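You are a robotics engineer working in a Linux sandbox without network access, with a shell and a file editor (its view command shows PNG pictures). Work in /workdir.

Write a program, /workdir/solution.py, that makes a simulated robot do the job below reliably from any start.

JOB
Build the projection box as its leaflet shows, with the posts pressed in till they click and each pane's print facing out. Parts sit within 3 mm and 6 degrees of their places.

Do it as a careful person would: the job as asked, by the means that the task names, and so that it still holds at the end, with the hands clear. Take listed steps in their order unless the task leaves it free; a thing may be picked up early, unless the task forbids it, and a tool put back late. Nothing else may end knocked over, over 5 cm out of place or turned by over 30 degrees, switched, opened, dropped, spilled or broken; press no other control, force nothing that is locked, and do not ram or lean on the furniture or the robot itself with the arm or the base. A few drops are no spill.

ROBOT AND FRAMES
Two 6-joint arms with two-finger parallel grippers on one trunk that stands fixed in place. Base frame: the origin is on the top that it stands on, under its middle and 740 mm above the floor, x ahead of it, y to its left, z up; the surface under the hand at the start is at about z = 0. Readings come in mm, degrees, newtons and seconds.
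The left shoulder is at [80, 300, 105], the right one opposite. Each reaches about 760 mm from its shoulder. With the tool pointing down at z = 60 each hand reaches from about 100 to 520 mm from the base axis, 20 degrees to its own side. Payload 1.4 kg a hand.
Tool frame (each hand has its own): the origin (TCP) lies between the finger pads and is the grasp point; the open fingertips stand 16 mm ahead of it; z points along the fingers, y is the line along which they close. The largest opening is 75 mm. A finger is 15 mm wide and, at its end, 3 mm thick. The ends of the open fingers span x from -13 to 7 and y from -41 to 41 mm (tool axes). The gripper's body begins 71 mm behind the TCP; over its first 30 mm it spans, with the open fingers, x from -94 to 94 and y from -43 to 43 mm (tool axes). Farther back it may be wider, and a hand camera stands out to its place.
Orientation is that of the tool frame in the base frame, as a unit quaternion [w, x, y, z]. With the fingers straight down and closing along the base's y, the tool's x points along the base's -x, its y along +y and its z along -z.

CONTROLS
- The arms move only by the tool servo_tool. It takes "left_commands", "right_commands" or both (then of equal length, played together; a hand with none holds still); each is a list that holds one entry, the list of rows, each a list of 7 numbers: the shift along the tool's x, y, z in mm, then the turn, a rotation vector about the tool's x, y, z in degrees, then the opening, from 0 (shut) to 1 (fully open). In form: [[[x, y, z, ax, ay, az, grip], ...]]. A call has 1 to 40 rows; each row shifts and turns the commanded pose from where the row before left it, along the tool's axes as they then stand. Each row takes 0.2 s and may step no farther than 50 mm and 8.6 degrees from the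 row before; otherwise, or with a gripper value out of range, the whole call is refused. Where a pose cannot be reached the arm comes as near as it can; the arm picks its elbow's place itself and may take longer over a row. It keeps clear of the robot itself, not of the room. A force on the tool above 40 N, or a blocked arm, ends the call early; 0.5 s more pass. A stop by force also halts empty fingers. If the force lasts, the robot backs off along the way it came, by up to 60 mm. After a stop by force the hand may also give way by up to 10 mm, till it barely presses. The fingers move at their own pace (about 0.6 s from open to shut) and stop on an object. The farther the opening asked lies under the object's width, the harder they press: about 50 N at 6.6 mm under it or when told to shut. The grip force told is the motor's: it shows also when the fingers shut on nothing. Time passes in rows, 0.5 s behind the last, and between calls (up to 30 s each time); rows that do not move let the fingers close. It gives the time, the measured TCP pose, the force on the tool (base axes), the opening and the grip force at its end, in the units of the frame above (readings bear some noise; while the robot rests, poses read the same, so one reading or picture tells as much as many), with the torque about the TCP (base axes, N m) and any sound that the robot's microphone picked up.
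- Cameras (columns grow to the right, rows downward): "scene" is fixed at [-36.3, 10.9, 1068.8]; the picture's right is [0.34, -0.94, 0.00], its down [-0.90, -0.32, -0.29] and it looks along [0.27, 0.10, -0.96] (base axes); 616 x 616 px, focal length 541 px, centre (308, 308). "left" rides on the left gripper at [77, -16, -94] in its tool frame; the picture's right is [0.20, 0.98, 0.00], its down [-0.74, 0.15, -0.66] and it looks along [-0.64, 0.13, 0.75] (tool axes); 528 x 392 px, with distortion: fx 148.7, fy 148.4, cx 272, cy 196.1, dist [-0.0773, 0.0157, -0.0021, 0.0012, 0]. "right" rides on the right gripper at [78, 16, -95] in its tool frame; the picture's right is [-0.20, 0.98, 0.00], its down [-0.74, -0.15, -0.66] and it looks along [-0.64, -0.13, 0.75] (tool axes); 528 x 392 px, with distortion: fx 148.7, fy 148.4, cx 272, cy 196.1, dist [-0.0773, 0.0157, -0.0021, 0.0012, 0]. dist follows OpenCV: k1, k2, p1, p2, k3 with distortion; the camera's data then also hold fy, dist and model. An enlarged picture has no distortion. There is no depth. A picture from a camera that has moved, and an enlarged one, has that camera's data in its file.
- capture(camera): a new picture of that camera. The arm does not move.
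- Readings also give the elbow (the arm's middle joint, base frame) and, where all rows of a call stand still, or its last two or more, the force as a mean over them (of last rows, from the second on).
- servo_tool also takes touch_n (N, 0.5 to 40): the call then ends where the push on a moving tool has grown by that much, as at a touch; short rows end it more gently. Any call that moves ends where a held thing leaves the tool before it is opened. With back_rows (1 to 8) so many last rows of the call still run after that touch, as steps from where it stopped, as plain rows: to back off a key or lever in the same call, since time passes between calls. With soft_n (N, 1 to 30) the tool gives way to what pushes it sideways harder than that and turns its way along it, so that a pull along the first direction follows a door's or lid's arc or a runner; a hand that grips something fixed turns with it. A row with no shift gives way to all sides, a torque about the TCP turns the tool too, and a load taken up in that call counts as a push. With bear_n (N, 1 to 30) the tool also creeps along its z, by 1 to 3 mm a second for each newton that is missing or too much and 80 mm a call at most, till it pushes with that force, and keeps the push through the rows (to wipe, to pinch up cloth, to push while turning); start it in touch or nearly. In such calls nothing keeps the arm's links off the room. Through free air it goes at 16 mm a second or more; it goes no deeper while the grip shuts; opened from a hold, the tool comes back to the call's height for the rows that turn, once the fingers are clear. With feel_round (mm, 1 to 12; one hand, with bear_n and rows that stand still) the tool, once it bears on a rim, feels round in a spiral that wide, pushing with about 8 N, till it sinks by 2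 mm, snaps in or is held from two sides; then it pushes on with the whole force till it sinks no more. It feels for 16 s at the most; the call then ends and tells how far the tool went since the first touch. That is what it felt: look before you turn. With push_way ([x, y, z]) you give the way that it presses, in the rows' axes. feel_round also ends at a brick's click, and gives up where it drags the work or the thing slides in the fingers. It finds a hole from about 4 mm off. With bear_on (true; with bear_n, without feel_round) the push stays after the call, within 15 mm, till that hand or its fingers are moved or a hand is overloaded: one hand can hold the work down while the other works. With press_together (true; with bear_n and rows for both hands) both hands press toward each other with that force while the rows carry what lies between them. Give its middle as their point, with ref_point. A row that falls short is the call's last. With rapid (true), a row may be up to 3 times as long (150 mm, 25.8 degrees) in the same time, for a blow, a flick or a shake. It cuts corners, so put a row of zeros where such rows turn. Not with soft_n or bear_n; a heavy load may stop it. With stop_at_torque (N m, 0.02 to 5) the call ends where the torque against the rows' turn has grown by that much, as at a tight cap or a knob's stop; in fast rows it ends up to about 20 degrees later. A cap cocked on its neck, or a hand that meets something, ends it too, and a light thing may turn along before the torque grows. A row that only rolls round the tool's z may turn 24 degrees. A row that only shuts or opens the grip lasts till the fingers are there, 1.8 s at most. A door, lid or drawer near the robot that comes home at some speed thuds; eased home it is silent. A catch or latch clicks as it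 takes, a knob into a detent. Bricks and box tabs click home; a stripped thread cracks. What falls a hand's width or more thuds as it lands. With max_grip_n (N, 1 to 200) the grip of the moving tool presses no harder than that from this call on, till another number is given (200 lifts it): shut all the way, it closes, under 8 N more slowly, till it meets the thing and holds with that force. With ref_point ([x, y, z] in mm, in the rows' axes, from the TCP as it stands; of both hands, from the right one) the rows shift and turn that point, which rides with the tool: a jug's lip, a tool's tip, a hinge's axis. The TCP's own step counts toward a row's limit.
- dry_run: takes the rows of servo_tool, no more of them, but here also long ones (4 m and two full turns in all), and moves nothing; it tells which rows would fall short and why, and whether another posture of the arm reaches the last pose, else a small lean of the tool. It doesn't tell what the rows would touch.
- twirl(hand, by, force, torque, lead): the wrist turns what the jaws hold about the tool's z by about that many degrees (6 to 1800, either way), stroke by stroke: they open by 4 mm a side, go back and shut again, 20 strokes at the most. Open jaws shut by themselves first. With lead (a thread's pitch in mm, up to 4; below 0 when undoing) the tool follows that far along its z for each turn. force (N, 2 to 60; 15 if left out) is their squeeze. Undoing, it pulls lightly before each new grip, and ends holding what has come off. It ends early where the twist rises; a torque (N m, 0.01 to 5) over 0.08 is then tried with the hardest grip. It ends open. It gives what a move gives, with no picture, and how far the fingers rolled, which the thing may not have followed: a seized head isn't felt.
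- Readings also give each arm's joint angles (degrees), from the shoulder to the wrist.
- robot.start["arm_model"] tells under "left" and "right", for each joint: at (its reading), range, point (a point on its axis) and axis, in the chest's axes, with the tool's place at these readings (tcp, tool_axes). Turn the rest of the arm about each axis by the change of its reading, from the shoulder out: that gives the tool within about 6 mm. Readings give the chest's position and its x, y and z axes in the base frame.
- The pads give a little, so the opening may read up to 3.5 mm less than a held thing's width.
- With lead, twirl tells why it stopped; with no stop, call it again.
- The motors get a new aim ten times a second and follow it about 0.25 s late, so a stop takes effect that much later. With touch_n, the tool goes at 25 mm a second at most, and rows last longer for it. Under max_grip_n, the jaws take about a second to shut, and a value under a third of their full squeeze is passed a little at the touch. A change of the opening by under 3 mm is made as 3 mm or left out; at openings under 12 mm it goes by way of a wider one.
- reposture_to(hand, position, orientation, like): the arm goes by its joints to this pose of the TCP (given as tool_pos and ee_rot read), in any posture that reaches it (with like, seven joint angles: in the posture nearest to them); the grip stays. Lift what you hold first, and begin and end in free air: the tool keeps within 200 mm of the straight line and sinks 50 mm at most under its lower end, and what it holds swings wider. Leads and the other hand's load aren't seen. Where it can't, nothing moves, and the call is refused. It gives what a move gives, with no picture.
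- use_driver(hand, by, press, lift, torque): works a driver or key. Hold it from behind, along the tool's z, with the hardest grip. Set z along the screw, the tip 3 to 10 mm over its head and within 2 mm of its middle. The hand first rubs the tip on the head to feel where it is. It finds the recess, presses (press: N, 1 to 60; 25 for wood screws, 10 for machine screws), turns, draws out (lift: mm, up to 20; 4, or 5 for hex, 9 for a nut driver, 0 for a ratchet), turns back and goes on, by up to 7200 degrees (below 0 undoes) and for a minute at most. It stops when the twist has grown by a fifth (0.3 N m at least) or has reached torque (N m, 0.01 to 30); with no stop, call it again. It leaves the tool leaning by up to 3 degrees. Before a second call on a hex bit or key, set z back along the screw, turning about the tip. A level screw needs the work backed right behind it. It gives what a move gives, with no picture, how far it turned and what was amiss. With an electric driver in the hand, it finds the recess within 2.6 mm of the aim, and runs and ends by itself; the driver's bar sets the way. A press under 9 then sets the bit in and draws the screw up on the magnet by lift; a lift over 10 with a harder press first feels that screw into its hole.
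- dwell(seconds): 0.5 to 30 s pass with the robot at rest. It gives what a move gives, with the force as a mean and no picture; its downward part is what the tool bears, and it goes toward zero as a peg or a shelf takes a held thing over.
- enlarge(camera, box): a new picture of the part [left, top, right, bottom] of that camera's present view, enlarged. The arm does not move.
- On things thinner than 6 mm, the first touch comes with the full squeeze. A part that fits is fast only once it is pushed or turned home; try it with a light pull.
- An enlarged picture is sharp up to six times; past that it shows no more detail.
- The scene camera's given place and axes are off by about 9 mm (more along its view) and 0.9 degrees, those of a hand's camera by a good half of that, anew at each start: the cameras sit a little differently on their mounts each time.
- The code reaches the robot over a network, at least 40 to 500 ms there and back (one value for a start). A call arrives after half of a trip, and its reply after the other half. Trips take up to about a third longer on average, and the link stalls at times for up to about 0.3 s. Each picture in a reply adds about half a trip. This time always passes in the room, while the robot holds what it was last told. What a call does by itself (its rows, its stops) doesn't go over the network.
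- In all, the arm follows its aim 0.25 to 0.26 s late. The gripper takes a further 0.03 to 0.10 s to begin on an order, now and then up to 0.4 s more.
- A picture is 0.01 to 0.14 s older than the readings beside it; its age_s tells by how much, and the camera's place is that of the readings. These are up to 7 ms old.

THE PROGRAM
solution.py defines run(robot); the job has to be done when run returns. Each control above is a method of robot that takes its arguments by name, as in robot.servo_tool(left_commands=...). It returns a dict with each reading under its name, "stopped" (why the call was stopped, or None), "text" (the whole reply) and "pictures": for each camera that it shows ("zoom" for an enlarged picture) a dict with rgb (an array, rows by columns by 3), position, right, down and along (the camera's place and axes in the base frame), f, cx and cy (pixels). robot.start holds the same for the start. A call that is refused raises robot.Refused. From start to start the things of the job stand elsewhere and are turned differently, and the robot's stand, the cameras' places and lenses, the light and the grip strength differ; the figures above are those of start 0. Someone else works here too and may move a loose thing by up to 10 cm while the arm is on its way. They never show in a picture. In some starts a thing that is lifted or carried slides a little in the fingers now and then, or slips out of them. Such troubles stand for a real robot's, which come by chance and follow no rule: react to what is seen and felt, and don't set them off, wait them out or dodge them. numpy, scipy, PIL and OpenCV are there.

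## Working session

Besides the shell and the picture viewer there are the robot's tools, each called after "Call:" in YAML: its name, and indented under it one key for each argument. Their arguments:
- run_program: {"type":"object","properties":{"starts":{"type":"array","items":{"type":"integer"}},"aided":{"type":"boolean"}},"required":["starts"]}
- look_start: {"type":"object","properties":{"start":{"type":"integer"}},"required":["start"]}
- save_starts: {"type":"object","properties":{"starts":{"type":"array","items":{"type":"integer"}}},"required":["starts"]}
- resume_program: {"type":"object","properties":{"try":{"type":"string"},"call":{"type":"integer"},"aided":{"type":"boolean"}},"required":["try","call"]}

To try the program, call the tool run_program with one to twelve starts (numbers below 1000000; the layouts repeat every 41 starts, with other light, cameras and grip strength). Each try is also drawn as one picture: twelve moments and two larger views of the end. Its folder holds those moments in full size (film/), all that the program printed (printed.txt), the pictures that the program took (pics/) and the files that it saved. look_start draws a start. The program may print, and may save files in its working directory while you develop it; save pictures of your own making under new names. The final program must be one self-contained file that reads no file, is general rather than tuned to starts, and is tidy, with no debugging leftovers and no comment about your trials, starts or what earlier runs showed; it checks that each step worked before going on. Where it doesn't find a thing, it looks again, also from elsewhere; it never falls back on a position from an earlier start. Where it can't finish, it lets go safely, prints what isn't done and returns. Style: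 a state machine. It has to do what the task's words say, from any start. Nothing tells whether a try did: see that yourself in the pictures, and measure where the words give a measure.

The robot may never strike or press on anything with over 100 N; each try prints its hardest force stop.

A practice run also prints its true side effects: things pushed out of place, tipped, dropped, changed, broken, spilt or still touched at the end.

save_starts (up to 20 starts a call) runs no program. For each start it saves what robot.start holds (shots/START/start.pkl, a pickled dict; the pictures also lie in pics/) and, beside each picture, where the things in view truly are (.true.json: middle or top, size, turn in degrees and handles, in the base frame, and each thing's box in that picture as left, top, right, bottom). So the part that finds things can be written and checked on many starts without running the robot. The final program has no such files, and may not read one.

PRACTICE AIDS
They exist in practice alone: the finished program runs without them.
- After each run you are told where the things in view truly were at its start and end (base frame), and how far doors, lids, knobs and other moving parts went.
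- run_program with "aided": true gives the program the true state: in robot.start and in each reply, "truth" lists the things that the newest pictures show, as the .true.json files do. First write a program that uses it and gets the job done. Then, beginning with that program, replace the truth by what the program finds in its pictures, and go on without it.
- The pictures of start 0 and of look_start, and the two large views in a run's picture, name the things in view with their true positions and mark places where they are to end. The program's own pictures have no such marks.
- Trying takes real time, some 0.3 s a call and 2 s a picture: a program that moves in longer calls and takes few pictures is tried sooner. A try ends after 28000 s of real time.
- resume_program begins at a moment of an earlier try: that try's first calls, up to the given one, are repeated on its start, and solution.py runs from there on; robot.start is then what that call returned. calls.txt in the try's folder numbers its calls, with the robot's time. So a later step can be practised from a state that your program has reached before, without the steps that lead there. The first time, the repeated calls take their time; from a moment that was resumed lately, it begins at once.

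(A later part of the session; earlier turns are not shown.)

```bash
cd /workdir; cat src/f_shapes.py src/g_cell.py
```

```text
# ----------------------------------------------------------------------------- the kit's parts

BASE_TOP, POST_HEIGHT, POST_PLACE = 18.0, 100.0, 65.0
APPROACH, RELEASE = 26.0, 14.0
LIFT, RISE, STAND_OFF = 45.0, 22.0, 10.0
CORNERS = list(itertools.product((-1, 1), repeat=2))


class Shape:
    """A kind of part: its edges, its solids, its coloured spots, the turns that leave it the same, and the ways to rest and to hold it."""

    def __init__(self, model, solid, marks, turns=1, face=(0, 0, 0)):
        self.model, self.solid, self.face = model, solid, np.array(face, float)
        self.marks = [(kind, np.array(points, float).reshape(-1, 3)) for kind, points in marks]
        self.rests, self.unrest = [], spread(4.5, 4.5, 4.5, 4, 4, 6)
        self.socket, self.tumble, self.reversal = Boxes(), 0.04, None
        self.turns, self.round = pose(R=about(2, np.arange(turns) * 360 / turns)), turns >= 12
        self.corners = solid.corners()
        self.middle = (self.corners.min(0) + self.corners.max(0)) / 2
        skin = solid.skin(18)
        self.spheres = np.column_stack([skin, np.full(len(skin), 1.0)])
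        self.grasps = np.zeros((0, 4, 4))
        self.widths, self.costs, self.ways, self.rises = np.zeros((4, 0))

    def rest(self, tip=(0, 0, 0), yaws=range(0, 360, 15), height=4.0):
        """Adds the poses of the part when tipped by that turn, with its lowest point at that height."""
        T = pose(R=rot(tip))
        self.rests.append(pose(R=about(2, yaws)) @ raised(T, height - apply(T, self.corners)[:, 2].min()))

    def rest_like(self, T):
        return max((rests[0] for rests in self.rests), key=lambda R: R[2, 2] * T[2, 2] + norm(R[2, :2]) * norm(T[2, :2])
                   if len(self.turns) > 1 else R[2, :3] @ T[2, :3])

    def grounded(self, T, eye):
        """The pose T slid along the line of sight till the part is as high as it rests."""
        middle = apply(T, self.middle)
        return moved(T, (middle - eye) * (apply(self.rest_like(T), self.middle)[2] - middle[2]) / (middle[2] - eye[2]))

    def levelled(self, T):
        """The pose of a lying round part, spun so that one of its grasps closes level."""
        lies = self.round and abs(T[2, 2]) < 0.7
        return T @ pose(R=about(2, lies * np.arctan2(-T[2, 1], -T[2, 0]) / DEG))

    def may_be_reversed(self, T):
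        """Whether the part could also rest end for end in much the same outline."""
        return self.reversal is not None and abs(self.rest_like(T @ self.reversal)[2, 2] + T[2, 2]) < 0.5

    def rack(self, T, C):
        """What hides the part at T from a camera at C while it stands in its rack, in the camera's frame."""
        return self.socket.at(inv(C) @ T) if tilt_of(T) < 10 else Boxes()

    def clearance(self, G, width):
        hand = np.r_[hand_spheres(1, width), hand_spheres(-1, width)[-3:]]
        return (self.solid.distance(apply(G, hand[:, :3])) - hand[:, 3]).min(-1)

    def exit(self, poses, ways, width):
        """How far an open hand has to go through these poses to be well clear of the part; NaN if it would brush it."""
        away = np.minimum(*(self.clearance(poses, w) for w in (0, width + RELEASE))) > 12
        last = away.argmax() if away.any() else len(ways) - 1
        return ways[last] if self.clearance(poses[:last + 1], width + RELEASE).min() > 1 else np.nan

    def pinch(self, points, across, along, pitches, width, cost, turns=(0,), leeway=10, depth=3):
        """Adds grasps that close across an axis at these points, with the fingers pitched about it.
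        The hand comes to a grasp along the fingers (way), and leaves a mounted part upward (rise)."""
        backs, ways = np.arange(0, leeway + 1, 2.0), np.arange(5, 81, 5.0)
        for point, pitch, flip in itertools.product(points, pitches, (1, -1)):
            y = flip * np.array(across, float)
            z = rot(np.multiply(across, pitch)) @ along
            R = np.column_stack([np.cross(y, z), y, z])
            options = pose(point - R @ (-3, 0, depth) - backs[:, None] * z, R)
            clear = self.clearance(options, width + 4) > 1.5
            G = options[clear.argmax()]
            way, rise = self.exit(G @ backed(ways), ways, width), self.exit(moved(G, ways[:, None] * EZ), ways, width)
            if clear.any() and way > 0:
                self.grasps = np.r_[self.grasps, pose(R=about(2, turns)) @ G]
                row = width, cost + 0.05 * backs[clear.argmax()], max(way, 30), rise if cost < 1 else np.nan
                self.widths, self.costs, self.ways, self.rises = np.c_[[self.widths, self.costs, self.ways, self.rises],
                                                                       np.tile(row, (len(turns), 1)).T]


def backed(way):
    return pose(-np.asarray(way, float)[..., None] * EZ)


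def base_model():
    model = Model()
    model.rectangle((-99.9, 99.9), (-99.9, 99.9), BASE_TOP - 0.1, BRIGHT, EZ, 5)
    for x, y in np.array(CORNERS) * POST_PLACE:
        model.rectangle((x - 6.35, x + 6.35), (y - 6.35, y + 6.35), BASE_TOP, DARK, EZ)
    model.rectangle((80, 94), (-35, 35), BASE_TOP + 0.6, GREEN, EZ)
    model.rectangle((-35, 35), (-94, -80), BASE_TOP + 0.6, BLUE, EZ)
    for y in (-12, 12):
        model.cylinder(20, y, (19, 29), 3.6, DARK)
        model.circle((20, y, 29), 3.6, DARK, EZ, 1, -1)
    return model


def spots(xs, ys, zs):
    return list(itertools.product(xs, ys, zs))


def leaflet_shape():
    def on_sheet(across, down):
        return 155 * (1 - down / 295), 210 - across, 266 - 251 * down / 295

    model = Model()
    model.outline([on_sheet(*corner) for corner in ((0, 0), (420, 0), (420, 295), (0, 295))], BRIGHT)
    solid = Boxes([pose((86, 0, 130), about(1, 31.7))], [(20, 215, 152)]) + Boxes.spanning((60, -215, 0), (185, 215, 100))
    shape = Shape(model, solid, [(ORANGE, on_sheet(*spot)) for spot in ((197, 43), (296, 42), (160, 93), (261, 93), (361, 233))])
    shape.rests, shape.unrest = [pose(R=about(2, np.arange(-45, 46, 3.0)))], spread(7, 7, 7, 0.8, 1.2, 2.5)
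    return shape


def base_shape():
    along = (0, -30, -15, 15, 30)
    shape = Shape(base_model(), Boxes.spanning((-100, -100, 0), (100, 100, BASE_TOP), (16, -16, BASE_TOP), (24, 16, 30)),
                  [(BLUE, spots(along, (-83, -91), [BASE_TOP])), (GREEN, spots((83, 91), along, [BASE_TOP])),
                   (BRIGHT, spots((-45, -88, 45), (-45, 45, 88), [BASE_TOP]))])
    shape.rest(yaws=range(0, 360, 5), height=0.0)
    shape.unrest = spread(6, 6, 6, 1, 1, 4)
    return shape


def block_shape():
    model = Model()
    profile = np.array([(-36, 0, 0), (36, 0, 0), (36, 0, 54), (4, 0, 54), (4, 0, 22), (-36, 0, 22)], float)
    faces = [-EZ, EX, EZ, -EX, EZ, -EX]
    for k, (a, b) in enumerate(zip(profile, np.roll(profile, -1, 0))):
        for s in (-1, 1):
            model.edge(a + 24 * s * EY, b + 24 * s * EY, (faces[k], s * EY), ORANGE)
        model.edge(a - 24 * EY, a + 24 * EY, (faces[k - 1], faces[k]), ORANGE if k != 4 else -1)
    model.circle((-16, 0, 22), 6.25, DARK, EZ)
    model.opaque = Boxes.spanning((-36, -24, 0), (36, 24, 22), (4, -24, 0), (36, 24, 54))
    shape = Shape(model, model.opaque, [(ORANGE, [(12, 0, 18)] + spots((-30, 30), (-18, 18), (5, 17)) + spots((10, 30), (-18, 18), [48]))])
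    for tip in ((0, 0, 0), (90, 0, 0), (-90, 0, 0), (180, 0, 0), (0, 90, 0), (0, -90, 0), (0, -141, 0)):
        shape.rest(tip, range(0, 360, 20))
    shape.unrest = spread(5, 7)
    shape.pinch([(20, 0, 39)], EY, -EZ, range(-165, 181, 15), 48, 0.0)
    shape.pinch([(20, 0, 41)], EX, -EZ, range(-105, 106, 15), 32, 0.2)
    shape.pinch([(20, 0, 13), (-20, 0, 11)], EY, -EZ, range(-150, 181, 30), 48, 1.0)
    shape.pinch([(20, 0, 27)], EZ, -EX, range(-120, 121, 30), 54, 1.0)
    return shape


def boss_shape():
    model = Model()
    model.cylinder(0, 0, (0, 21), 14, ORANGE)
    model.circle((0, 0, 21.5), 13.5, ORANGE, EZ, 1, CREASE)
    model.circle((0, 0, 0), 14, ORANGE, -EZ, 1, CREASE)
    model.cylinder(0, 0, (-16.8, 0), 6, ORANGE)
    model.circle((0, 0, -16.8), 6, ORANGE, -EZ, 1, CREASE)
    model.circle((0, 0, -18), 4.8, ORANGE, -EZ, 1, CREASE)
    solid = Boxes([flat(0, 0, 11, a) for a in (0, 60, 120)] + [flat(0, 0, -9, 0)], [(12.2, 7, 11)] * 3 + [(4.5, 4.5, 9)])
    shape, turns = Shape(model, solid, [(ORANGE, [(0, 0, 11), (0, 0, -10)] + spots((-7, 7), (-7, 7), (4, 18)))], 12), np.arange(0, 180, 30)
    shape.rest(yaws=[0])
    shape.rest((180, 0, 0), [0])
    shape.rest((0, 90, 0), range(0, 360, 20))
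    shape.reversal = pose((0, 0, 21.5), about(0, 180))
    shape.pinch([(0, 0, 19)], EY, -EZ, range(-60, 61, 15), 28, 0.0, turns)
    shape.pinch([(0, 0, 11)], EY, -EZ, [s * a for a in (75, 90, 105) for s in (-1, 1)], 28, 0.2, turns, depth=7.5)
    shape.pinch([(0, 0, 5)], EY, -EZ, range(120, 241, 15), 28, 0.2, turns)
    shape.pinch([(0, 0, -13)], EY, EZ, range(-60, 61, 30), 12, 0.6, turns)
    shape.pinch([(0, 0, 18)], EY, -EZ, (-90, 90), 28, 1.5, np.arange(0, 180, 15), depth=10)
    shape.pinch([(0, 0, 2)], EZ, EX, range(0, 360, 30), 40, 1.5, depth=7.5)
    return shape


def post_shape():
    model = Model()
    for x, y in CORNERS:
        lo, hi = np.sort([[1.9 * x, 1.9 * y, 0], [10 * x, 10 * y, POST_HEIGHT - 1.4]], 0)
        model.box(lo, hi, DARK, skip=lambda a, b: min(abs(a[0]), abs(a[1])) < 5 and a[2] != b[2], opaque=False)
    for R, side in itertools.product(about(2, (0, 90, 180, 270)), (-1, 1)):
        model.line(R @ (10, 1.9 * side, 1), R @ (10, 1.9 * side, POST_HEIGHT - 3), R @ (0, -side, 0), CREASE, R @ EX)
    model.opaque += Boxes.spanning((-10, -10, 0), (10, 10, POST_HEIGHT - 1.4))
    model.box((-6, -6, -10.8), (6, 6, 0), DARK, skip=lambda a, b: a[2] == b[2] == 0)
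    model.cylinder(0, 0, (POST_HEIGHT, 110.5), 3, CREASE)
    model.circle((0, 0, 112), 1.5, CREASE, EZ)
    model.circle((0, 0, 110.5), 3, CREASE, EZ)
    shape = Shape(model, Boxes.spanning((-10, -10, 0), (10, 10, POST_HEIGHT), (-3, -3, -12), (3, 3, 112)),
                  [(DARK, [(0, 0, 50)] + spots((-5, 5), (-5, 5), (8, 35, 65, 92)))], 4)
    shape.rest(yaws=range(0, 90, 18), height=8.0)
    shape.rest((0, 90, 0), range(0, 360, 12))
    shape.socket, shape.tumble = Boxes.spanning((-13, -13, -13), (13, 13, -0.3)), 0.15
    shape.reversal = pose((0, 0, POST_HEIGHT - 1.4), about(0, 180))
    shape.pinch([(0, 0, 85)], EY, -EZ, range(-130, 131, 10), 20, 0.0, (0, 90))
    shape.pinch([(0, 0, 50), (0, 0, 15)], EY, EX, [a + b for a in range(-45, 46, 15) for b in (0, 180)], 20, 0.8, (0, 90))
    return shape


def pane_shape(solid_kind, sheet_kind, *strokes):
    """A pane with its print, given as runs of (x, z) points, on the face toward -y."""
    model = Model()
    sheet = (-59.5, -1.5, 0), (59.5, 1.5, 97.3)
    model.box(*sheet, sheet_kind, -1, opaque=False)
    model.box((-44, -3.5, 80), (44, 3.5, 98), solid_kind, -1)
    model.tinted = Boxes.spanning(*sheet)
    for stroke in strokes:
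        for (x0, z0), (x1, z1) in zip(stroke, stroke[1:]):
            model.line((x0, -1.8, z0 - 0.3), (x1, -1.8, z1 - 0.3), EX if x0 == x1 else EZ, STROKE, -EY)
    shape = Shape(model, model.tinted + model.opaque, [(solid_kind, spots((0, -35, -18, 18, 35), [0], (96, 85)))], face=EY)
    shape.socket, shape.tumble = Boxes.spanning((-65, -7, 0), (-40, 7, 20), (40, -7, 0), (65, 7, 20)), 0.22
    shape.rest(yaws=range(-174, 0, 12), height=8.0)
    shape.rest((90, 0, 0))
    shape.pinch([(0, 0, 90)], EY, -EZ, range(-80, 81, 5), 7, 0.0)
    shape.pinch([(-28, 0, 90), (28, 0, 90)], EY, -EZ, range(-100, 101, 10), 7, 0.3)
    shape.pinch([(x, 0, z) for x in (-47, 47) for z in (15, 60)], EY, -EZ, range(-150, 181, 30), 3, 1.0, leeway=0)
    return shape


def front_shape():
    return pane_shape(BLUE, PALE_BLUE, [(-36, 2), (-36, 22), (4, 22), (4, 54), (36, 54), (36, 2)], [(-30, 22), (-30, 44), (-2, 44), (-2, 22)])


def side_shape():
    return pane_shape(GREEN, PALE_GREEN, [(-24, 2), (-24, 54), (24, 54), (24, 2)])


def top_shape():
    model = Model()
    model.rectangle((-79, 79), (-79, 79), 1.5, PALE_YELLOW, trim=4)
    for x, y in np.array(CORNERS) * POST_PLACE:
        model.circle((x, y, 1.5), 3.35, PALE_YELLOW, wall=-1)
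    model.box((-28, 40, 3), (28, 50, 21.5), YELLOW)
    model.rectangle((-36, 36), (-24, 24), 3, STROKE, EZ)
    model.line((4, -24, 3), (4, 24, 3), EX, STROKE, EZ)
    model.circle((-16, 0, 3), 14, STROKE, EZ)
    model.tinted = Boxes.spanning((-79, -79, 0), (79, 79, 3))
    shape = Shape(model, model.tinted + model.opaque,
                  [(YELLOW, spots((0, -22, -11, 11, 22), [45], (18, 10))), (PALE_YELLOW, spots((0, -70, 70), (0, -70, 70), [2]))], face=EZ)
    shape.rest(yaws=range(0, 360, 10), height=10.0)
    shape.unrest = spread(4, 4, 7, 4, 4, 5)
    shape.pinch([(0, 45, 17)], EY, -EZ, range(-70, 71, 10), 10, 0.0)
    shape.pinch([(0, 45, 17)], EX, -EZ, range(-70, 71, 10), 56, 0.4)
    edges = [(65, 0), (-65, 0), (0, -65), (40, 65), (-40, 65), (65, -40), (-65, -40)]
    shape.pinch([(x, y, 1.5) for x, y in edges], EZ, EX, range(0, 360, 30), 3, 1.0, leeway=0)
    return shape


# ----------------------------------------------------------------------------- what stands where

PARK = {1: np.array([-25.0, -35, 95, 60, 90, 0]), -1: np.array([-3.0, -35, 95, 60, 90, 0])}
NOOKS = np.array([(out, 0, up, 0, 0, 0) for up in (0, -50) for out in (0, -25, -50)], float)
IN_HAND, SLID = spread(3, 0.8, 3, 0.8, 3, 0.8), spread(10, 1, 10, 1, 14, 1)
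EFFORTS = (25, 700), (17, 1200), (11, 2000)
VIEW = unit(np.array([0, -0.55, 1]))


class Lost(Trouble):
    """A thing is not where it was thought to be."""

    def __init__(self, thing):
        super().__init__("the " + thing.name + " is not where it was")
        self.thing = thing


class Thing:
    """A part. Loose, it lies at T with covariance cov, or is missing; mounted, it has a seat in the base's frame."""

    def __init__(self, name, shape):
        self.name, self.shape = name, shape
        self.T = self.cov = self.seat = self.first_seen = self.last_seen = None
        self.lift, self.grudges = LIFT, {side: np.zeros(len(shape.grasps)) for side in SIDES.values()}

    def shun(self, arm, k):
        """Makes a grasp that gave trouble, and those like it, dearer."""
        apart = twist(inv(self.shape.grasps[k]) @ self.shape.grasps)
        self.grudges[arm.side] += 2.5 * np.exp(-(norm(apart[:, :3]) / 25) ** 2 - (norm(apart[:, 3:]) / 25) ** 2)


class Seat:
    """A place on the base: the part's pose there, how deep it sinks in, the points that go in first, and the push it needs."""

    def __init__(self, name, T, depth, entries, forces=(6, 12), clicks=False):
        self.name, self.T, self.depth, self.entries = name, T, depth, np.array(entries, float)
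        self.forces, self.clicks, self.thing = forces, clicks, None


class Cell:
    """The arms and the things round them."""

    def __init__(self, robot):
        self.robot, start = robot, robot.start
        self.calibration = Calibration({side: inv(read_pose(start, name)) @ camera_pose(start["pictures"][name])
                                        for name, side in SIDES.items()})
        self.arms = [Arm(robot, name, self.calibration) for name in SIDES]
        self.scene = Eye(robot, "scene")
        self.base, self.leaflet, post = Thing("base", base_shape()), Thing("leaflet", leaflet_shape()), post_shape()
        self.things = [self.leaflet, self.base, Thing("block", block_shape()), Thing("boss", boss_shape()), Thing("top", top_shape()),
                       Thing("blue pane", front_shape()), Thing("green pane", side_shape()),
                       *(Thing("post", post) for _ in CORNERS)]
        self.base.seat = np.eye(4)
        self.stand = Boxes.spanning((-60, -55, 0), (55, 55, 800))
        for y in (-300, 300):
            self.stand += Boxes.spanning((10, y - 110, 0), (110, y + 110, 22), (10, y - 50, 0), (110, y + 50, 70))

    def other(self, arm):
        return self.arms[arm is self.arms[0]]

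    def place_of(self, thing):
        for arm in self.arms:
            if arm.load is thing:
                return arm.tool @ arm.hold
        if thing.seat is None:
            return thing.T
        return None if self.base.T is None else self.calibration.base() @ thing.seat

    def missing(self):
        return [thing for thing in self.things if self.place_of(thing) is None and (thing.seat is None or thing is self.base)]

    def lose(self, thing):
        if self.place_of(thing) is not None:
            thing.last_seen = self.place_of(thing)
        thing.T = None
        for arm in self.arms:
            arm.load = None if arm.load is thing else arm.load

    def standing(self, skip):
        held = [arm.load for arm in self.arms]
        places = [(thing, self.place_of(thing)) for thing in self.things if thing not in held and thing not in skip]
        return [(thing, T) for thing, T in places if T is not None]

    def fence(self):
        """The arms keep to the area that the kit was laid out in, and above all that has not been found."""
        ys = [thing.first_seen[1, 3] for thing in self.things if thing.first_seen is not None] + [-220, 430]
        rear = 460 if self.leaflet.T is None else self.leaflet.T[0, 3]
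        boxes = Boxes.spanning((rear + 180, -1200, 0), (1200, 1200, 900), (-500, -1200, 0), (1200, min(ys) - 180, 900),
                               (-500, max(ys) + 220, 0), (1200, 1200, 900))
        for thing in self.missing():
            height = 135 if thing is self.base and len(self.calibration.places) else apply(thing.shape.rests[0][0], thing.shape.corners)[:, 2].max()
            boxes += Boxes.spanning((rear if thing is self.leaflet else 130, -1200, -500), (1200, 1200, height + 8))
        return boxes

    def boxes(self, skip=()):
        return sum((thing.shape.solid.at(T) for thing, T in self.standing(skip)), self.stand + self.fence())

    def carried(self, arm):
        return np.zeros((0, 4)) if arm.load is None else placed(arm.load.shape.spheres, arm.hold)

    def spheres(self, arm, q=None, width=None, loaded=True):
        """An arm's spheres in a posture; its links are counted thicker, so that the other arm keeps off them."""
        q = arm.q if q is None else q
        hand = np.r_[hand_spheres(arm.side, arm.width if width is None else width), self.carried(arm)[:None if loaded else 0]]
        return np.concatenate([link_spheres(arm.side, q) + THICKER, placed(hand, self.calibration.tool(arm.side, q))], -2)

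    def space(self, arm, width=None, alone=False):
        other = np.zeros((0, 4)) if alone else self.spheres(self.other(arm))
        return Space(arm.side, self.calibration, self.boxes(), other, max(arm.width, width or 0), self.carried(arm), 18.0)

    def parts_of(self, thing):
        return [part for part in self.things if part.seat is not None] if thing is self.base else [thing]

    def model_of(self, thing):
        """A thing's edges; those of the base come with all that is mounted on it."""
        if thing is not self.base:
            return thing.shape.model
        model = Model()
        for part in self.parts_of(thing):
            model.join(part.shape.model, part.seat)
        return model

    def body(self, eye, scale=0.8):
        """The robot as boxes, without the camera that looks."""
        return sum((cubes(self.spheres(arm, loaded=False)[:-2 if arm is eye else None], scale) for arm in self.arms), self.stand)

    def screens(self, eye, skip):
        """All that can hide something from a camera, in that camera's frame."""
        shown = [thing for thing in self.things if thing not in skip and self.place_of(thing) is not None]
        return sum((thing.shape.model.screen(self.place_of(thing)) for thing in shown), self.body(eye)).at(inv(eye.camera))

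    # ------------------------------------------------------------------------- moving about

    def go(self, arm, q, opening=None, efforts=((25, 500),)):
        """Takes an arm to a posture, clear of everything; tells whether there was a way."""
        space = self.space(arm, opening)
        for margin, tries in efforts if space.clearance(q) > 0 else ():
            path = Router(space, arm.q, q, margin).route(tries)
            if path is not None:
                arm.opening = arm.opening if opening is None else opening
                arm.swing(path, (0.8 if arm.load else 1.0) * min(margin / 22, 1))
                return True
        return False

    def travel(self, arm, q, opening=None, other_stays=False):
        """Takes an arm to a posture; the other arm makes room if it has to and may."""
        if room(q) < 0.5:
            raise Trouble("a pose is out of reach")
        other, goal = self.other(arm), self.spheres(arm, q)
        if (other_stays or gap_between(goal, self.spheres(other)) > 25) and self.go(arm, q, opening):
            return
        if not other_stays:
            self.park(other, goal)
        if not self.go(arm, q, opening, EFFORTS):
            raise Trouble("no free way for the " + arm.name + " arm")

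    def nook(self, arm, avoid=None):
        """The first of an arm's parking postures that keeps well clear of some spheres, or else the best one."""
        if avoid is None:
            return PARK[arm.side]
        q = PARK[arm.side] + NOOKS
        gaps = np.minimum(gap_between(self.spheres(arm, q), avoid), 2.5 * self.space(arm, alone=True).clearance(q))
        return q[np.minimum(gaps, 70).argmax()]

    def park(self, arm, avoid=None):
        """Takes an arm out of the way; if the other one bars its way, that goes first."""
        other, goal = self.other(arm), self.nook(arm, avoid)
        if abs(arm.q - goal).max() > 4 and not self.go(arm, goal, None, EFFORTS[:2]):
            self.go(other, self.nook(other, self.spheres(arm, goal)), None, EFFORTS)
            self.go(arm, goal, None, EFFORTS)

    def postures(self, arm, middle, distance, count=30000):
        """Random postures from which the camera looks down on a point from about that distance, and the camera's poses."""
        slope = np.arcsin(RANDOM.uniform(0.15, 1, count)) / DEG
        toward = about(2, RANDOM.uniform(0, 360, count)) @ about(1, 90 + slope)
        R = toward @ about(2, RANDOM.uniform(0, 360, count)) @ rot(RANDOM.normal(size=(count, 3)) * 8) @ rot(np.cross(VIEW, EZ) / DEG)
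        eyes = middle - toward[..., 2] * distance * np.exp(RANDOM.normal(size=(count, 1)) * 0.25)
        q = inverse(arm.side, pose(eyes, R) @ inv(arm.mount)) - self.calibration.values[arm.side][:6]
        q = q[(room(q) > 6) & (q[:, 0] > -100) & (q[:, 0] < 125)]
        return q, self.calibration.tool(arm.side, q) @ arm.mount

    def viewpoint(self, arm, points, distance, dislike=lambda rays: 0.0, skip=(), avoid=np.zeros((0, 4)), near=None):
        """A free posture from which the camera has these points in plain view; where room is short, one that is farther off."""
        middle, space = points.mean(0), self.space(arm)
        space.other = np.r_[space.other, avoid]
        for farther, margin in ((1.0, 26), (1.3, 22), (1.6, 16)):
            q, C = self.postures(arm, middle, distance * farther)
            seen = apply(inv(C), middle[None])[:, 0]
            costs = dislike(unit(middle - C[:, :3, 3])) + abs(np.log(norm(seen) / distance)) * 2.5
            costs += np.maximum(np.arccos(unit(seen) @ VIEW) / DEG - 14, 0) / 12
            costs += norm((q - arm.q) * Router.WEIGHTS) / 1200 if near is None else norm((q - near) * Router.WEIGHTS) / 350
            order = np.zeros(0, int)
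            for some in np.array_split(np.argsort(costs), len(q) // 400 + 1):
                if len(order) < 250 and len(some):
                    costs[some] += tightness(space.clearance(q[some]), margin, 14)
                    order = np.r_[order, some[np.isfinite(costs[some])]]
            if len(order) > 8:
                break
        if not len(order):
            raise Trouble("no place to look from")
        order = order[np.argsort(costs[order])[:60]]
        screens = sum((thing.shape.model.screen(T) for thing, T in self.standing(skip)),
                      self.stand + cubes(self.spheres(self.other(arm), loaded=False)))
        hand = np.r_[hand_spheres(arm.side, arm.width)[:-2], self.carried(arm) + (0, 0, 0, 8)]
        for k in order:
            own = cubes(placed(hand, C[k] @ inv(arm.mount)))
            costs[k] += 4 * (screens + own).hit(C[k, :3, 3], points, 0.0, 0.97).mean() + screens.hit(C[k, :3, 3], points, 1.03, 3.0).mean()
        return q[order[costs[order].argmin()]]

    # ------------------------------------------------------------------------- measuring

    def sight(self, arm, thing, T, cov):
        """Measures a thing that is expected at T with that covariance, and notes its place."""
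        shape, X, screens, loose = thing.shape, inv(arm.camera) @ T, self.screens(arm, [thing]), self.other(arm).load is not thing
        two_ways = loose and shape.may_be_reversed(T)
        corners = np.r_[shape.corners, apply(shape.reversal, shape.corners)] if two_ways else shape.corners
        screens += shape.rack(T, arm.camera) if loose else Boxes()
        picture = arm.shoot(apply(X, corners), 10 + 2 * cov[:3, :3].trace() ** 0.5 * arm.lens["f"] / norm(X[:3, 3]))
        found = fit(shape.model, [picture], [X], cov, screens, tries=2500)
        if two_ways:
            other = fit(shape.model, [picture], [found.X @ shape.reversal], carry(cov, inv(shape.reversal)) / 4, screens)
            found = other if other.evidence > 1.05 * found.evidence else found
        if found.share < 0.5 or found.count < 25:
            raise Lost(thing)
        thing.T, thing.cov = shape.levelled(arm.camera @ found.X) if loose else arm.camera @ found.X, found.error()
        return found

    def doubt(self, arm, thing):
        """How unsure a thing's place is, seen from an arm's present posture."""
        shaken = carry(arm.doubt(), inv(self.place_of(thing)) @ arm.camera)
        return thing.cov + shaken + carry(spread(2.5, 1.0), pose(thing.shape.middle))

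    def in_hand(self, arm, pictures=None):
        """Measures how the held part sits in the fingers, in which it may have slid; gives the covariance."""
        thing, X = arm.load, inv(arm.mount) @ arm.hold
        cov, screens = carry(IN_HAND, inv(arm.hold)), self.screens(arm, [thing])
        pictures = pictures or [arm.shoot(apply(X, thing.shape.corners), 12)]
        found = fit(thing.shape.model, pictures, [X], cov, screens, tries=2500)
        if found.share < 0.7 and in_view(thing.shape.model, pictures[0], X, screens) > 0.4:
            slid = fit(thing.shape.model, [arm.shoot(apply(X, thing.shape.corners), 30)], [X], carry(SLID, inv(arm.hold)), screens, 8, 5000)
            found = slid if slid.score > found.score + 0.08 else found
        if found.score < 0.5:
            return cov
        arm.hold = arm.mount @ found.X
        return found.error()

    def base_in(self, arm, pictures, looseness=1.0):
        """The fit of the base, with all that is mounted on it, in an arm's pictures."""
        X = inv(arm.camera) @ self.calibration.base()
        cov = carry(arm.doubt(), inv(X)) + spread(2, 2, 0.3, 0.1, 0.1, 0.8) * looseness ** 2
        found = fit(self.model_of(self.base), pictures, [X], cov, self.screens(arm, self.parts_of(self.base)), tries=2000)
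        if found.share < 0.55 or found.count < 100:
            raise Lost(self.base)
        return found

    def pictures_of(self, arm, thing, Z, seat, close):
        """The base and a part at Z in one picture; if close, a second one of where the two meet."""
        X = inv(arm.camera) @ self.calibration.base()
        pictures = [arm.shoot(apply(X, np.r_[self.base.shape.corners, apply(Z, thing.shape.corners)]), 8)]
        if close:
            entries = apply(raised(seat.T, seat.depth), seat.entries)
            pictures.append(arm.shoot(apply(X, (entries[:, None] + 24 * np.r_[np.eye(3), -np.eye(3)]).reshape(-1, 3)), 0))
        return pictures

    def over_base(self, arm, thing, Z, cov, seat, close=True):
        """Measures a part that is expected at Z in the base's frame."""
        pictures = self.pictures_of(arm, thing, Z, seat, close)
        base = self.base_in(arm, pictures)
        X = base.X @ Z
        found = fit(thing.shape.model, pictures, [X], cov, self.screens(arm, [thing]), tries=2500)
        if found.share < 0.5 or found.count < 25:
            raise Lost(thing)
        return inv(base.X) @ found.X, found.error() + carry(3 * base.cov, inv(Z))
```

```bash
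cd /workdir; cat src/h_find.py src/h_plan.py src/i_hands.py
```

```text
# ----------------------------------------------------------------------------- finding things

WORKTOP = np.array([(40, -780), (720, 780)])
CERTAIN, SURE, LIKELY = 0.85, 0.76, 0.6
AREAS = [(300, 420), (300, -380), (300, 0), (150, 550), (470, 480), (150, 170), (470, 120), (150, -170), (450, -200), (200, -580)]


def colour_match(picture, tints, marks, X, shifts=np.zeros((1, 3))):
    """How well the picture has a shape's colours, for each shift of each of its poses X in the camera's frame."""
    total = 1.0
    for kind, points in marks:
        uv = picture.project(apply(X, points) + shifts[:, None, None])
        u, v = np.moveaxis(np.clip(np.round(uv), 0, picture.size - 1).astype(int), -1, 0)
        total = total * ((tints[kind][v, u] * picture.holds(uv, 0)).mean(-1) + 0.1)
    return total ** (1 / len(marks)) - 0.1


def guesses(cell, eye, picture, thing):
    """Yields, place by place and the best first, resting poses that would put a thing's colours where the picture has them."""
    shape, C = thing.shape, eye.camera
    kinds = {kind for kind, _ in shape.marks}
    alike = [(t, T) for t, T in cell.standing([thing]) if t is cell.leaflet or kinds & {kind for kind, _ in t.shape.marks}]
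    covers = sum((t.shape.solid.at(T) for t, T in alike), cell.body(eye, 1.0) if DARK in kinds else Boxes())
    free = picture.uncovered(covers.grown(3).at(inv(C)))
    tints = {kind: picture.tint(kind) * free for kind in kinds}
    poses, scores, labels = [np.zeros((0, 4, 4))], [np.zeros(0)], [np.zeros(0)]
    for (kind, points), (n, rests) in itertools.product(shape.marks, enumerate(shape.rests)):
        rays = picture.rays(np.argwhere(tints[kind] > 0.4)[:, ::-1]) @ C[:3, :3].T
        rays, anchors = rays[rays[:, 2] < -0.1], apply(rests, points[:1])[:, 0]
        places = C[:3, 3] + rays * (anchors[0, 2] - C[2, 3]) / rays[:, 2:]
        places = places[((places[:, :2] > WORKTOP[0]) & (places[:, :2] < WORKTOP[1])).all(1)]
        places = RANDOM.permutation(places[np.unique(np.round(places[:, :2] / 3), axis=0, return_index=True)[1]])[:2500]
        score = colour_match(picture, tints, shape.marks, inv(C) @ moved(rests, -anchors), places @ C[:3, :3])
        where, which = np.nonzero(score > max(0.25, 0.5 * score.max(initial=0)))
        poses.append(moved(rests[which], places[where] - anchors[which]))
        scores.append(score[where, which] + 0.05 * (n == 0))
        labels.append(1000 * n + which)
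    order = np.argsort(-np.concatenate(scores))
    poses, scores, labels = (np.concatenate(v)[order] for v in (poses, scores, labels))
    middles = apply(poses, shape.middle[None])[:, 0]
    left = np.ones(len(poses), bool)
    for twin, T in alike:
        left &= (twin.name != thing.name) | (norm((middles - apply(T, shape.middle))[:, :2]) > 30)
    while left.any():
        near = left & (norm((middles - middles[left.argmax()])[:, :2]) < 15 + 0.15 * np.ptp(shape.corners, axis=0).max())
        good = np.flatnonzero(near & (scores > 0.7 * scores[left.argmax()]))
        yield scores[good[0]], poses[np.sort(good[np.unique(labels[good], return_index=True)[1]])[:40]]
        left &= ~near


def spot(cell, eye, picture, thing):
    """The best fit of a thing that rests anywhere in a camera's view, or None. A mere likeness is kept as a hint."""
    shape, C, best, shake = thing.shape, eye.camera, None, eye.doubt()[3:, 3:].trace() / 3
    twins = [apply(T, shape.middle) for twin, T in cell.standing([thing]) if twin.name == thing.name]
    model, screens = cell.model_of(thing), cell.screens(eye, cell.parts_of(thing))
    for likeness, poses in itertools.islice(guesses(cell, eye, picture, thing), 4):
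        X = inv(C) @ poses
        if thing.last_seen is None and likeness > 0.6:
            thing.last_seen = poses[0]
        if in_view(model, picture, X[0], screens) < 0.35:
            continue
        depth = np.r_[inv(X[0])[:3, 3] - shape.middle, 0, 0, 0] * DEG
        cov = carry(shape.unrest + shake * (spread(0, 1) + np.outer(depth, depth)), pose(shape.middle))
        close = eye.shoot(apply(X, shape.corners).reshape(-1, 3), 8)
        found = fit(model, [close], X, cov, screens + shape.rack(poses[0], C), tries=500)
        if found.score > LIKELY - 0.1:
            found = max(found, fit(model, [close], [found.X], cov, screens + shape.rack(C @ found.X, C)), key=lambda f: f.score)
        found.score *= min(in_view(model, close, found.X, screens) / 0.65, 1)
        found.score -= shape.tumble * (tilt_of(C @ found.X) > 30)
        if eye is cell.scene:
            found.X = inv(C) @ shape.grounded(C @ found.X, C[:3, 3])
        found.X = inv(C) @ shape.levelled(C @ found.X)
        middle = apply(C @ found.X, shape.middle)
        colours = colour_match(close, {kind: close.tint(kind) for kind, _ in shape.marks}, shape.marks, found.X[None])
        if found.score > (best.score if best else LIKELY) and colours > 0.3 and all(norm(middle - twin) > 30 for twin in twins):
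            best = found
        if best and best.score > SURE:
            break
    return best


def look_for(cell, eye, things, least=LIKELY):
    """Notes the places of those of the things that a camera sees from where it is."""
    picture, absent = eye.shoot(), set()
    for thing in things:
        found = None if thing.name in absent else spot(cell, eye, picture, thing)
        if found is None or found.score < least:
            absent.add(thing.name)
            continue
        thing.T, thing.lift = eye.camera @ found.X, LIFT
        thing.cov = found.error() + carry(spread(6, 1.5), pose(thing.shape.middle))
        thing.first_seen = thing.T if thing.first_seen is None else thing.first_seen
        if thing is cell.base:
            cell.calibration.new_place(thing.T)


def staleness(rays, earlier):
    """The cost of looking along much the same lines as before."""
    return sum(3 * np.exp(-12 * norm(rays - ray) ** 2) for ray in earlier)


def search_for(cell, things):
    """Looks for things from where the cameras are, then round where they were last, then all over the worktop."""
    def still():
        return [thing for thing in things if thing.T is None]

    for eye in [cell.scene] + cell.arms:
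        if still():
            look_for(cell, eye, still())
    hints = [thing.last_seen[:2, 3] for thing in things if thing.last_seen is not None]
    earlier = []
    for x, y in hints + hints + AREAS:
        if not still():
            return
        arm = cell.arms[bool(y < 0)]
        arm = cell.other(arm) if arm.load else arm
        points = np.array(spots((x - 70, x + 70), (y - 70, y + 70), [20]))
        try:
            cell.park(cell.other(arm))
            cell.travel(arm, cell.viewpoint(arm, points, 380, lambda rays: 4 * np.maximum(rays[:, 2] + 0.75, 0) + staleness(rays, earlier[-2:])))
        except Trouble:
            continue
        earlier.append(unit(points.mean(0) - arm.camera[:3, 3]))
        look_for(cell, arm, still())
        if still():
            look_for(cell, cell.scene, still())


def tie_scene(cell):
    """Brings what the fixed camera has found into the frame of the calibrated arms. Tells whether the base stood still meanwhile."""
    found = spot(cell, cell.scene, cell.scene.shoot(), cell.base)
    if found is None:
        return True
    B = cell.scene.camera @ found.X
    if norm(offset(cell.base.T, B)[[0, 1, 5]]) > 5:
        return False
    shift = cell.calibration.base() @ inv(flat(B[0, 3], B[1, 3], 0, yaw_of(B)))
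    cell.scene.mounted = shift @ cell.scene.mounted
    for thing in cell.things:
        thing.T = None if thing.T is None else shift @ thing.T
    return True


# ----------------------------------------------------------------------------- choosing grasps and hand-overs

HAND_OVER_COST = 2.5


class Plan:
    """The hands and grasps by which a part passes from where it is to its seat; the meetings are its poses at the hand-overs."""

    def __init__(self, thing, cost, holds, meetings, turn, spare):
        self.thing, self.cost, self.holds, self.meetings, self.turn, self.spare = thing, cost, holds, meetings, turn, spare


class Planner:
    """Finds the cheapest chain of grasps for a part; a hand-over is worked out only once it lies on the best chain."""

    def __init__(self, cell, thing, daring=0.0):
        self.cell, self.thing, self.shape, self.daring = cell, thing, thing.shape, daring
        self.boxes, self.spare = cell.boxes([thing]), APPROACH / (1 + 0.7 * daring)
        self.meetings, self.pools = {}, {}

    def space(self, arm, width, other=np.zeros((0, 4)), floor=0.0, load=np.zeros((0, 4))):
        return Space(arm.side, self.cell.calibration, self.boxes, other, min(width, OPENING), load, floor)

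    def rate(self, arm, tools, spare, floor, daring, other=np.zeros((0, 4))):
        """The cost of each grasp for which the tool has to pass through these poses, and the postures."""
        shape = self.shape
        q = arm.readings(np.stack(tools, 1))
        gaps = np.full(len(q), -999.0)
        for width in np.unique(shape.widths):
            some = (room(q).min(1) > 0) & (shape.widths == width)
            if some.any():
                gaps[some] = np.minimum(*(self.space(arm, w, other, floor).clearance(q[some]).min(1) for w in (width, width + spare)))
        costs = tightness(room(q).min(1) + 2 * daring, 5, 4) + tightness(gaps + 2 * daring, 1.5, 4)
        return costs + shape.costs + self.thing.grudges[arm.side], q

    def pick_costs(self, arm):
        shape, T, other = self.shape, self.thing.T, self.cell.other(arm)
        tools = [raised(T, h) @ shape.grasps for h in (0, self.thing.lift)]
        tools += [T @ shape.grasps @ backed((shape.ways + STAND_OFF) * f) for f in (0.5, 1)]
        lowest = apply(T, shape.corners)[:, 2].min()
        floor = np.clip(lowest - 4, min(lowest, 0), 8)
        parked = self.cell.spheres(other, PARK[other.side], OPENING, False) + (0, 0, 0, 15)
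        return self.rate(arm, tools, self.spare, floor, self.daring, parked)[0]

    def seat_costs(self, arm, seat, grasps):
        """The costs of mounting the part by each grasp, and the best of the part's like turns for each.
        More is dared with the grasp that the hand has now, since it never is quite the one that was planned."""
        costs, daring = [], self.daring + (np.arange(len(grasps)) == arm.grasp) * (arm.load is self.thing)
        for turn in self.shape.turns:
            T = self.cell.calibration.base() @ seat.T @ turn
            tools = [raised(T, h) @ grasps for h in (0, seat.depth / 2, seat.depth + RISE)]
            cost, q = self.rate(arm, tools + [moved(tools[0], self.shape.rises[:, None] * EZ)], RELEASE, 0.0, daring)
            cost += 0.012 * np.arccos(np.clip(-grasps[:, 2, 2], -1, 1)) / DEG
            some = np.isfinite(cost)
            if some.any():
                aims = pressing(arm.side, q[some, 0], inv(grasps[some])[:, :3, 3], seat.forces[-1])
                hand = placed(hand_spheres(arm.side, 20), forward(arm.side, aims))
                gaps = np.minimum(own_gap(link_spheres(arm.side, aims), hand), (self.cell.stand.distance(hand[..., :3]) - hand[..., 3]).min(-1) + 15)
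                cramped = tightness(room(aims) + daring[some], 1, 2) + tightness(gaps + 2 * daring[some], 7, 5)
                cost[some] += cramped if seat.clicks else np.minimum(cramped, 4) / 2
            costs.append(cost)
        return np.min(costs, 0), np.argmin(costs, 0)

    def pass_costs(self, giver, grasps):
        """A first guess of the cost of a hand-over from each grasp to each other one."""
        shape, count = self.shape, len(grasps)
        hands = [np.array([placed(hand_spheres(side, w + RELEASE)[::1], G) for G, w in zip(all_grasps, shape.widths)])
                 for side, all_grasps in ((giver.side, grasps), (-giver.side, shape.grasps))]
        facing = grasps[:, :3, 2] @ shape.grasps[:, :3, 2].T
        gaps = np.zeros((count, count))
        for k, row in enumerate(facing < 0.65):
            if row.any():
                gaps[k, row] = gap_between(hands[1][row], hands[0][k])
        return HAND_OVER_COST + tightness(gaps, 6, 6) + 0.8 * abs(facing + 0.3) + shape.costs + self.thing.grudges[-giver.side]

    def meeting(self, giver, G, k):
        """The cost of passing the part from the giver's grasp G to the other hand's grasp k, and the part's pose for it."""
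        taker, shape, calibration = self.cell.other(giver), self.shape, self.cell.calibration
        if giver.side not in self.pools:
            q = RANDOM.uniform((0, -45, 25, -75, 15, -105), (100, 50, 160, 75, 165, 105), (60000, 6))
            near = abs(forward(giver.side, q)[:, :3, 3] - (330, 0, 300)) < (110, 190, 100)
            q = q[near.all(1)][:5000]
            self.pools[giver.side] = q, calibration.tool(giver.side, q)
        q, tools = self.pools[giver.side]
        across = inv(G) @ shape.grasps[k]
        rough = room(inverse(taker.side, tools @ across) - calibration.values[taker.side][:6])
        best = np.argsort(-np.minimum(rough, room(q)))[:12]
        best = best[rough[best] > 5]
        ways = np.array([0, 0.5, 1])
        coming = taker.readings((tools[best] @ across)[:, None] @ backed(ways * (shape.ways[k] + STAND_OFF)))
        leaving = giver.readings(tools[best][:, None] @ backed(ways * 50))
        costs = tightness(np.minimum(room(coming), room(leaving)).min(1), 4, 5)
        width = min(shape.widths[k] + APPROACH, OPENING)
        for n in np.flatnonzero(np.isfinite(costs)):
            T = tools[best[n]] @ inv(G)
            held = self.cell.spheres(giver, leaving[n, 0], 20, False), self.cell.spheres(taker, coming[n, 0], width, False)
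            close = min(self.space(taker, width, held[0]).clearance(coming[n]).min(), self.space(giver, 30, held[1]).clearance(leaving[n]).min())
            wide = min(self.space(taker, width, floor=120).clearance(coming[n]).min(), self.space(giver, 30, floor=120).clearance(leaving[n]).min(),
                       self.boxes.distance(apply(T, shape.corners)).min())
            costs[n] += tightness(close, 5, 6) + tightness(wide, 22, 10)
        if not np.isfinite(costs).any():
            return np.inf, None
        return costs.min(), tools[best[costs.argmin()]] @ inv(G)

    def plan(self, seat, limit=np.inf):
        """The best plan that costs less than the limit, or None."""
        cell, shape = self.cell, self.shape
        holder = next((arm for arm in cell.arms if arm.load is self.thing), None)
        grasps = [shape.grasps.copy() for _ in cell.arms]
        starts = [np.full(len(shape.grasps), np.inf) if holder else self.pick_costs(arm) for arm in cell.arms]
        if holder:
            grasps[cell.arms.index(holder)][holder.grasp] = inv(holder.hold)
            starts[cell.arms.index(holder)][holder.grasp] = 0.0
        ends, turns = zip(*(self.seat_costs(arm, seat, G) for arm, G in zip(cell.arms, grasps)))
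        passes = None
        for _ in range(500):
            cost, holds = self.cheapest(starts, passes, ends)
            if passes is None and min(cost, limit) > np.min(starts) + np.min(ends) + HAND_OVER_COST:
                passes = [self.pass_costs(arm, G) for arm, G in zip(cell.arms, grasps)]
                continue
            if not cost < limit:
                return None
            links = [(a, i, k) for (a, i), (_, k) in zip(holds, holds[1:])]
            fresh = [link for link in links if link not in self.meetings]
            if not fresh:
                a, k = holds[-1]
                return Plan(self.thing, cost, [(cell.arms[a], k) for a, k in holds],
                            [self.meetings[link][1] for link in links], shape.turns[turns[a][k]], self.spare)
            for a, i, k in fresh:
                self.meetings[a, i, k] = self.meeting(cell.arms[a], grasps[a][i], k)
                passes[a][i, k] += max(self.meetings[a, i, k][0] - 1.5, 0)
        return None

    @staticmethod
    def cheapest(starts, passes, ends):
        """The cheapest chain of (arm, grasp) with at most three hand-overs."""
        best = np.inf, []
        for first in (0, 1):
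            arm, costs, trail = first, starts[first], []
            for _ in range(4 if passes else 1):
                k = int((costs + ends[arm]).argmin())
                if costs[k] + ends[arm][k] < best[0]:
                    holds = [(arm, k)]
                    for before in trail[::-1]:
                        holds.insert(0, (1 - holds[0][0], int(before[holds[0][1]])))
                    best = costs[k] + ends[arm][k], holds
                if passes:
                    table = costs[:, None] + passes[arm]
                    trail.append(table.argmin(0))
                    arm, costs = 1 - arm, table.min(0)
        return best


# ----------------------------------------------------------------------------- taking and passing parts

def calibrate(cell, arm, count=6):
    """Looks at the base from the postures about which the arm's model is least sure."""
    calibration, done = cell.calibration, 0
    for _ in range(2 * count):
        middle = apply(calibration.base(), BASE_TOP * EZ)
        q, C = cell.postures(arm, middle, 280, 12000)
        eye = C[:, :3, 3] - middle
        q = q[(eye[:, 2] > 0.55 * norm(eye)) & (norm(eye) > 190) & (norm(eye) < 400)][:200]
        gaps = cell.space(arm).clearance(q)
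        q = q[gaps > max(min(45 if done else 70, gaps.max(initial=0) - 8), 28)][:16]
        if not len(q):
            continue
        gains = [np.linalg.slogdet(calibration.doubt(arm.side, v))[1] * (done > 0) - norm((v - arm.q) * Router.WEIGHTS) / 500 for v in q]
        try:
            cell.travel(arm, q[np.argmax(gains)])
            X = inv(arm.camera) @ calibration.base()
            found = cell.base_in(arm, [arm.shoot(apply(X, cell.base.shape.corners), 10 if done else 28)], 1.0 if done else 4.0)
        except Trouble:
            continue
        if found.share > 0.65:
            calibration.learn(arm.side, arm.q, arm.push, found)
            done += 1
        if done == count:
            break
    return done


def stand_off(arm, shape, T, k):
    return arm.readings(T @ shape.grasps[k] @ backed(shape.ways[k] + STAND_OFF))


def locate(cell, arm, thing, near=None):
    """Measures a loose part with a hand's camera; a doubtful fit is set against all other ways to rest."""
    shape = thing.shape
    face = thing.T[:3, :3] @ shape.face
    points = apply(thing.T, shape.corners + 0.2 * (shape.middle - shape.corners))

    def dislike(rays):
        return 6 * np.maximum(0.45 * norm(face) - abs(rays @ face), 0) + 6 * np.maximum(abs(rays[:, 2] + 0.77) - 0.08, 0)

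    cell.travel(arm, cell.viewpoint(arm, points, 230, dislike, [thing], near=near))
    try:
        score = cell.sight(arm, thing, thing.T, cell.doubt(arm, thing)).score
    except Lost:
        score = 0.0
    found = spot(cell, arm, arm.shoot(), thing) if score < 0.85 else None
    if found and found.score > score + 0.06:
        thing.T, thing.cov = arm.camera @ found.X, found.error()
    elif not score:
        raise Lost(thing)


def approach(cell, arm, thing, k, spare=APPROACH):
    """Brings the open fingers up to a part and measures it from there; tells how far off it was."""
    shape, T, passed = thing.shape, cell.place_of(thing), cell.other(arm).load is thing
    cell.travel(arm, stand_off(arm, shape, T, k), min(shape.widths[k] + spare, OPENING), passed)
    cell.sight(arm, thing, T, cell.doubt(arm, thing) if passed else thing.cov + carry(spread(3.0, 1.0), pose(shape.middle)))
    return twist(inv(T @ shape.grasps[k]) @ thing.T @ shape.grasps[k])


def grip(arm, thing, k):
    """Slides the fingers round a part that has just been measured, and shuts them."""
    shape, opening = thing.shape, arm.opening
    goal = thing.T @ shape.grasps[k]
    arm.glide(goal @ backed(shape.ways[k]), 6, relax=False)
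    arm.glide(goal @ backed(shape.ways[k] - 14), 5, relax=False)
    arm.settle(goal @ backed(shape.ways[k] - 14), 2.5)
    arm.glide(goal, 5, relax=False)
    arm.settle(goal)
    G = inv(thing.T) @ arm.tool
    arm.fingers(0.0)
    if not max(shape.widths[k] - 4.5, SHUT) < arm.width < shape.widths[k] + 3:
        arm.fingers(opening)
        arm.glide(arm.tool @ backed(shape.ways[k]))
        raise Trouble("the fingers did not get the " + thing.name)
    # The pads square the part; only what lies in their plane stays as it was before they shut.
    slip = twist(inv(shape.grasps[k]) @ G) * (1, 0, 1, 0, 1, 0)
    arm.load, arm.grasp, arm.hold = thing, k, inv(shape.grasps[k] @ step(slip))


def lift(cell, arm):
    """Lifts the part that has been gripped. If it slides toward the fingertips, it is set back; tells whether it is still held."""
    thing, taken, hold, width = arm.load, arm.tool, arm.hold, arm.width
    arm.glide(raised(taken, thing.lift), 5)
    cell.in_hand(arm)
    slide = twist(arm.hold @ inv(hold)) * (1, 0, 1, 0, 1, 0)
    if norm(slide[:3]) < 7 and abs(slide[4]) < 15 and arm.width > width - 1.5:
        return True
    goal = taken @ inv(step(slide))
    for aside in (0, 1.5, -1.5):
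        arm.glide(goal @ pose(aside * EY - 2 * goal[2, :3]), 3)
        if arm.tool[2, 3] < goal[2, 3] + 4:
            let_go(arm, -thing.shape.ways[arm.grasp] * arm.tool[:3, 2])
            return False
        arm.glide(raised(goal, thing.lift), 5)
    cell.in_hand(arm)
    return True


def let_go(arm, shift):
    """Opens the fingers and takes them off the part by a shift."""
    thing, k = arm.load, arm.grasp
    thing.T, arm.load = arm.tool @ arm.hold, None
    arm.fingers(min(thing.shape.widths[k] + RELEASE, OPENING))
    arm.glide(moved(arm.tool, shift), 5)


def hand_over(cell, giver, k, T):
    """The other hand takes the part, which is held out to it at T, by grasp k."""
    thing, taker = giver.load, cell.other(giver)
    cell.travel(giver, giver.readings(T @ inv(giver.hold)))
    thing.cov = cell.in_hand(giver) + spread(2, 1)
    approach(cell, taker, thing, k)
    grip(taker, thing, k)
    let_go(giver, -50 * giver.tool[:3, 2])
    cell.in_hand(taker)


def withdraw(cell, arm):
    """Takes a hand that is close to something straight out: an empty one back along its fingers, a loaded one upward."""
    space = cell.space(arm)
    if space.clearance(arm.q) > 8:
        return
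    ways = np.arange(10, 141, 10.0)[:, None]
    back = -arm.tool[:3, 2]
    directions = [EZ, unit(2 * EZ + back), back] if arm.load else [back, unit(EZ + back), EZ]
    options = []
    for n, direction in enumerate(directions):
        q = arm.readings(moved(arm.tool, ways * direction))
        gaps = np.where(np.minimum.accumulate(room(q)) > 1, space.clearance(q), -999)
        worth = np.minimum(gaps, 15) + 2 * np.minimum.accumulate(gaps) - 0.02 * ways[:, 0] - 4 * n
        options.append((worth.max(), ways[worth.argmax()] * direction))
    worth, shift = max(options, key=lambda option: option[0])
    if worth > -500:
        arm.glide(moved(arm.tool, shift), 5)


def put_down(cell, arm):
    """Lays the held part on a free spot of the worktop, as low as it can lie."""
    thing, rests = arm.load, np.concatenate(arm.load.shape.rests)
    T = moved(rests[RANDOM.integers(len(rests), size=3000)], RANDOM.uniform((220, -350, 0), (450, 350, 0), (3000, 3)))
    q = arm.readings(np.stack([T, raised(T, LIFT)], 1) @ inv(arm.hold))
    T, q = T[room(q).min(1) > 5], q[room(q).min(1) > 5]
    space = cell.space(arm, OPENING, alone=True)
    space.floor = -15.0
    costs = tightness(space.clearance(q).min(1), 6, 8) + apply(T, thing.shape.middle[None])[:, 0, 2] / 15 + abs(T[:, 1, 3]) / 300
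    if not np.isfinite(costs).any():
        raise Trouble("no place to put the " + thing.name + " down")
    cell.travel(arm, q[costs.argmin(), 1])
    arm.glide(raised(T[costs.argmin()], -4) @ inv(arm.hold), 3)
    let_go(arm, -thing.shape.ways[arm.grasp] * arm.tool[:3, 2])
    thing.cov, thing.lift = carry(spread(6, 6), pose(thing.shape.middle)), LIFT
```

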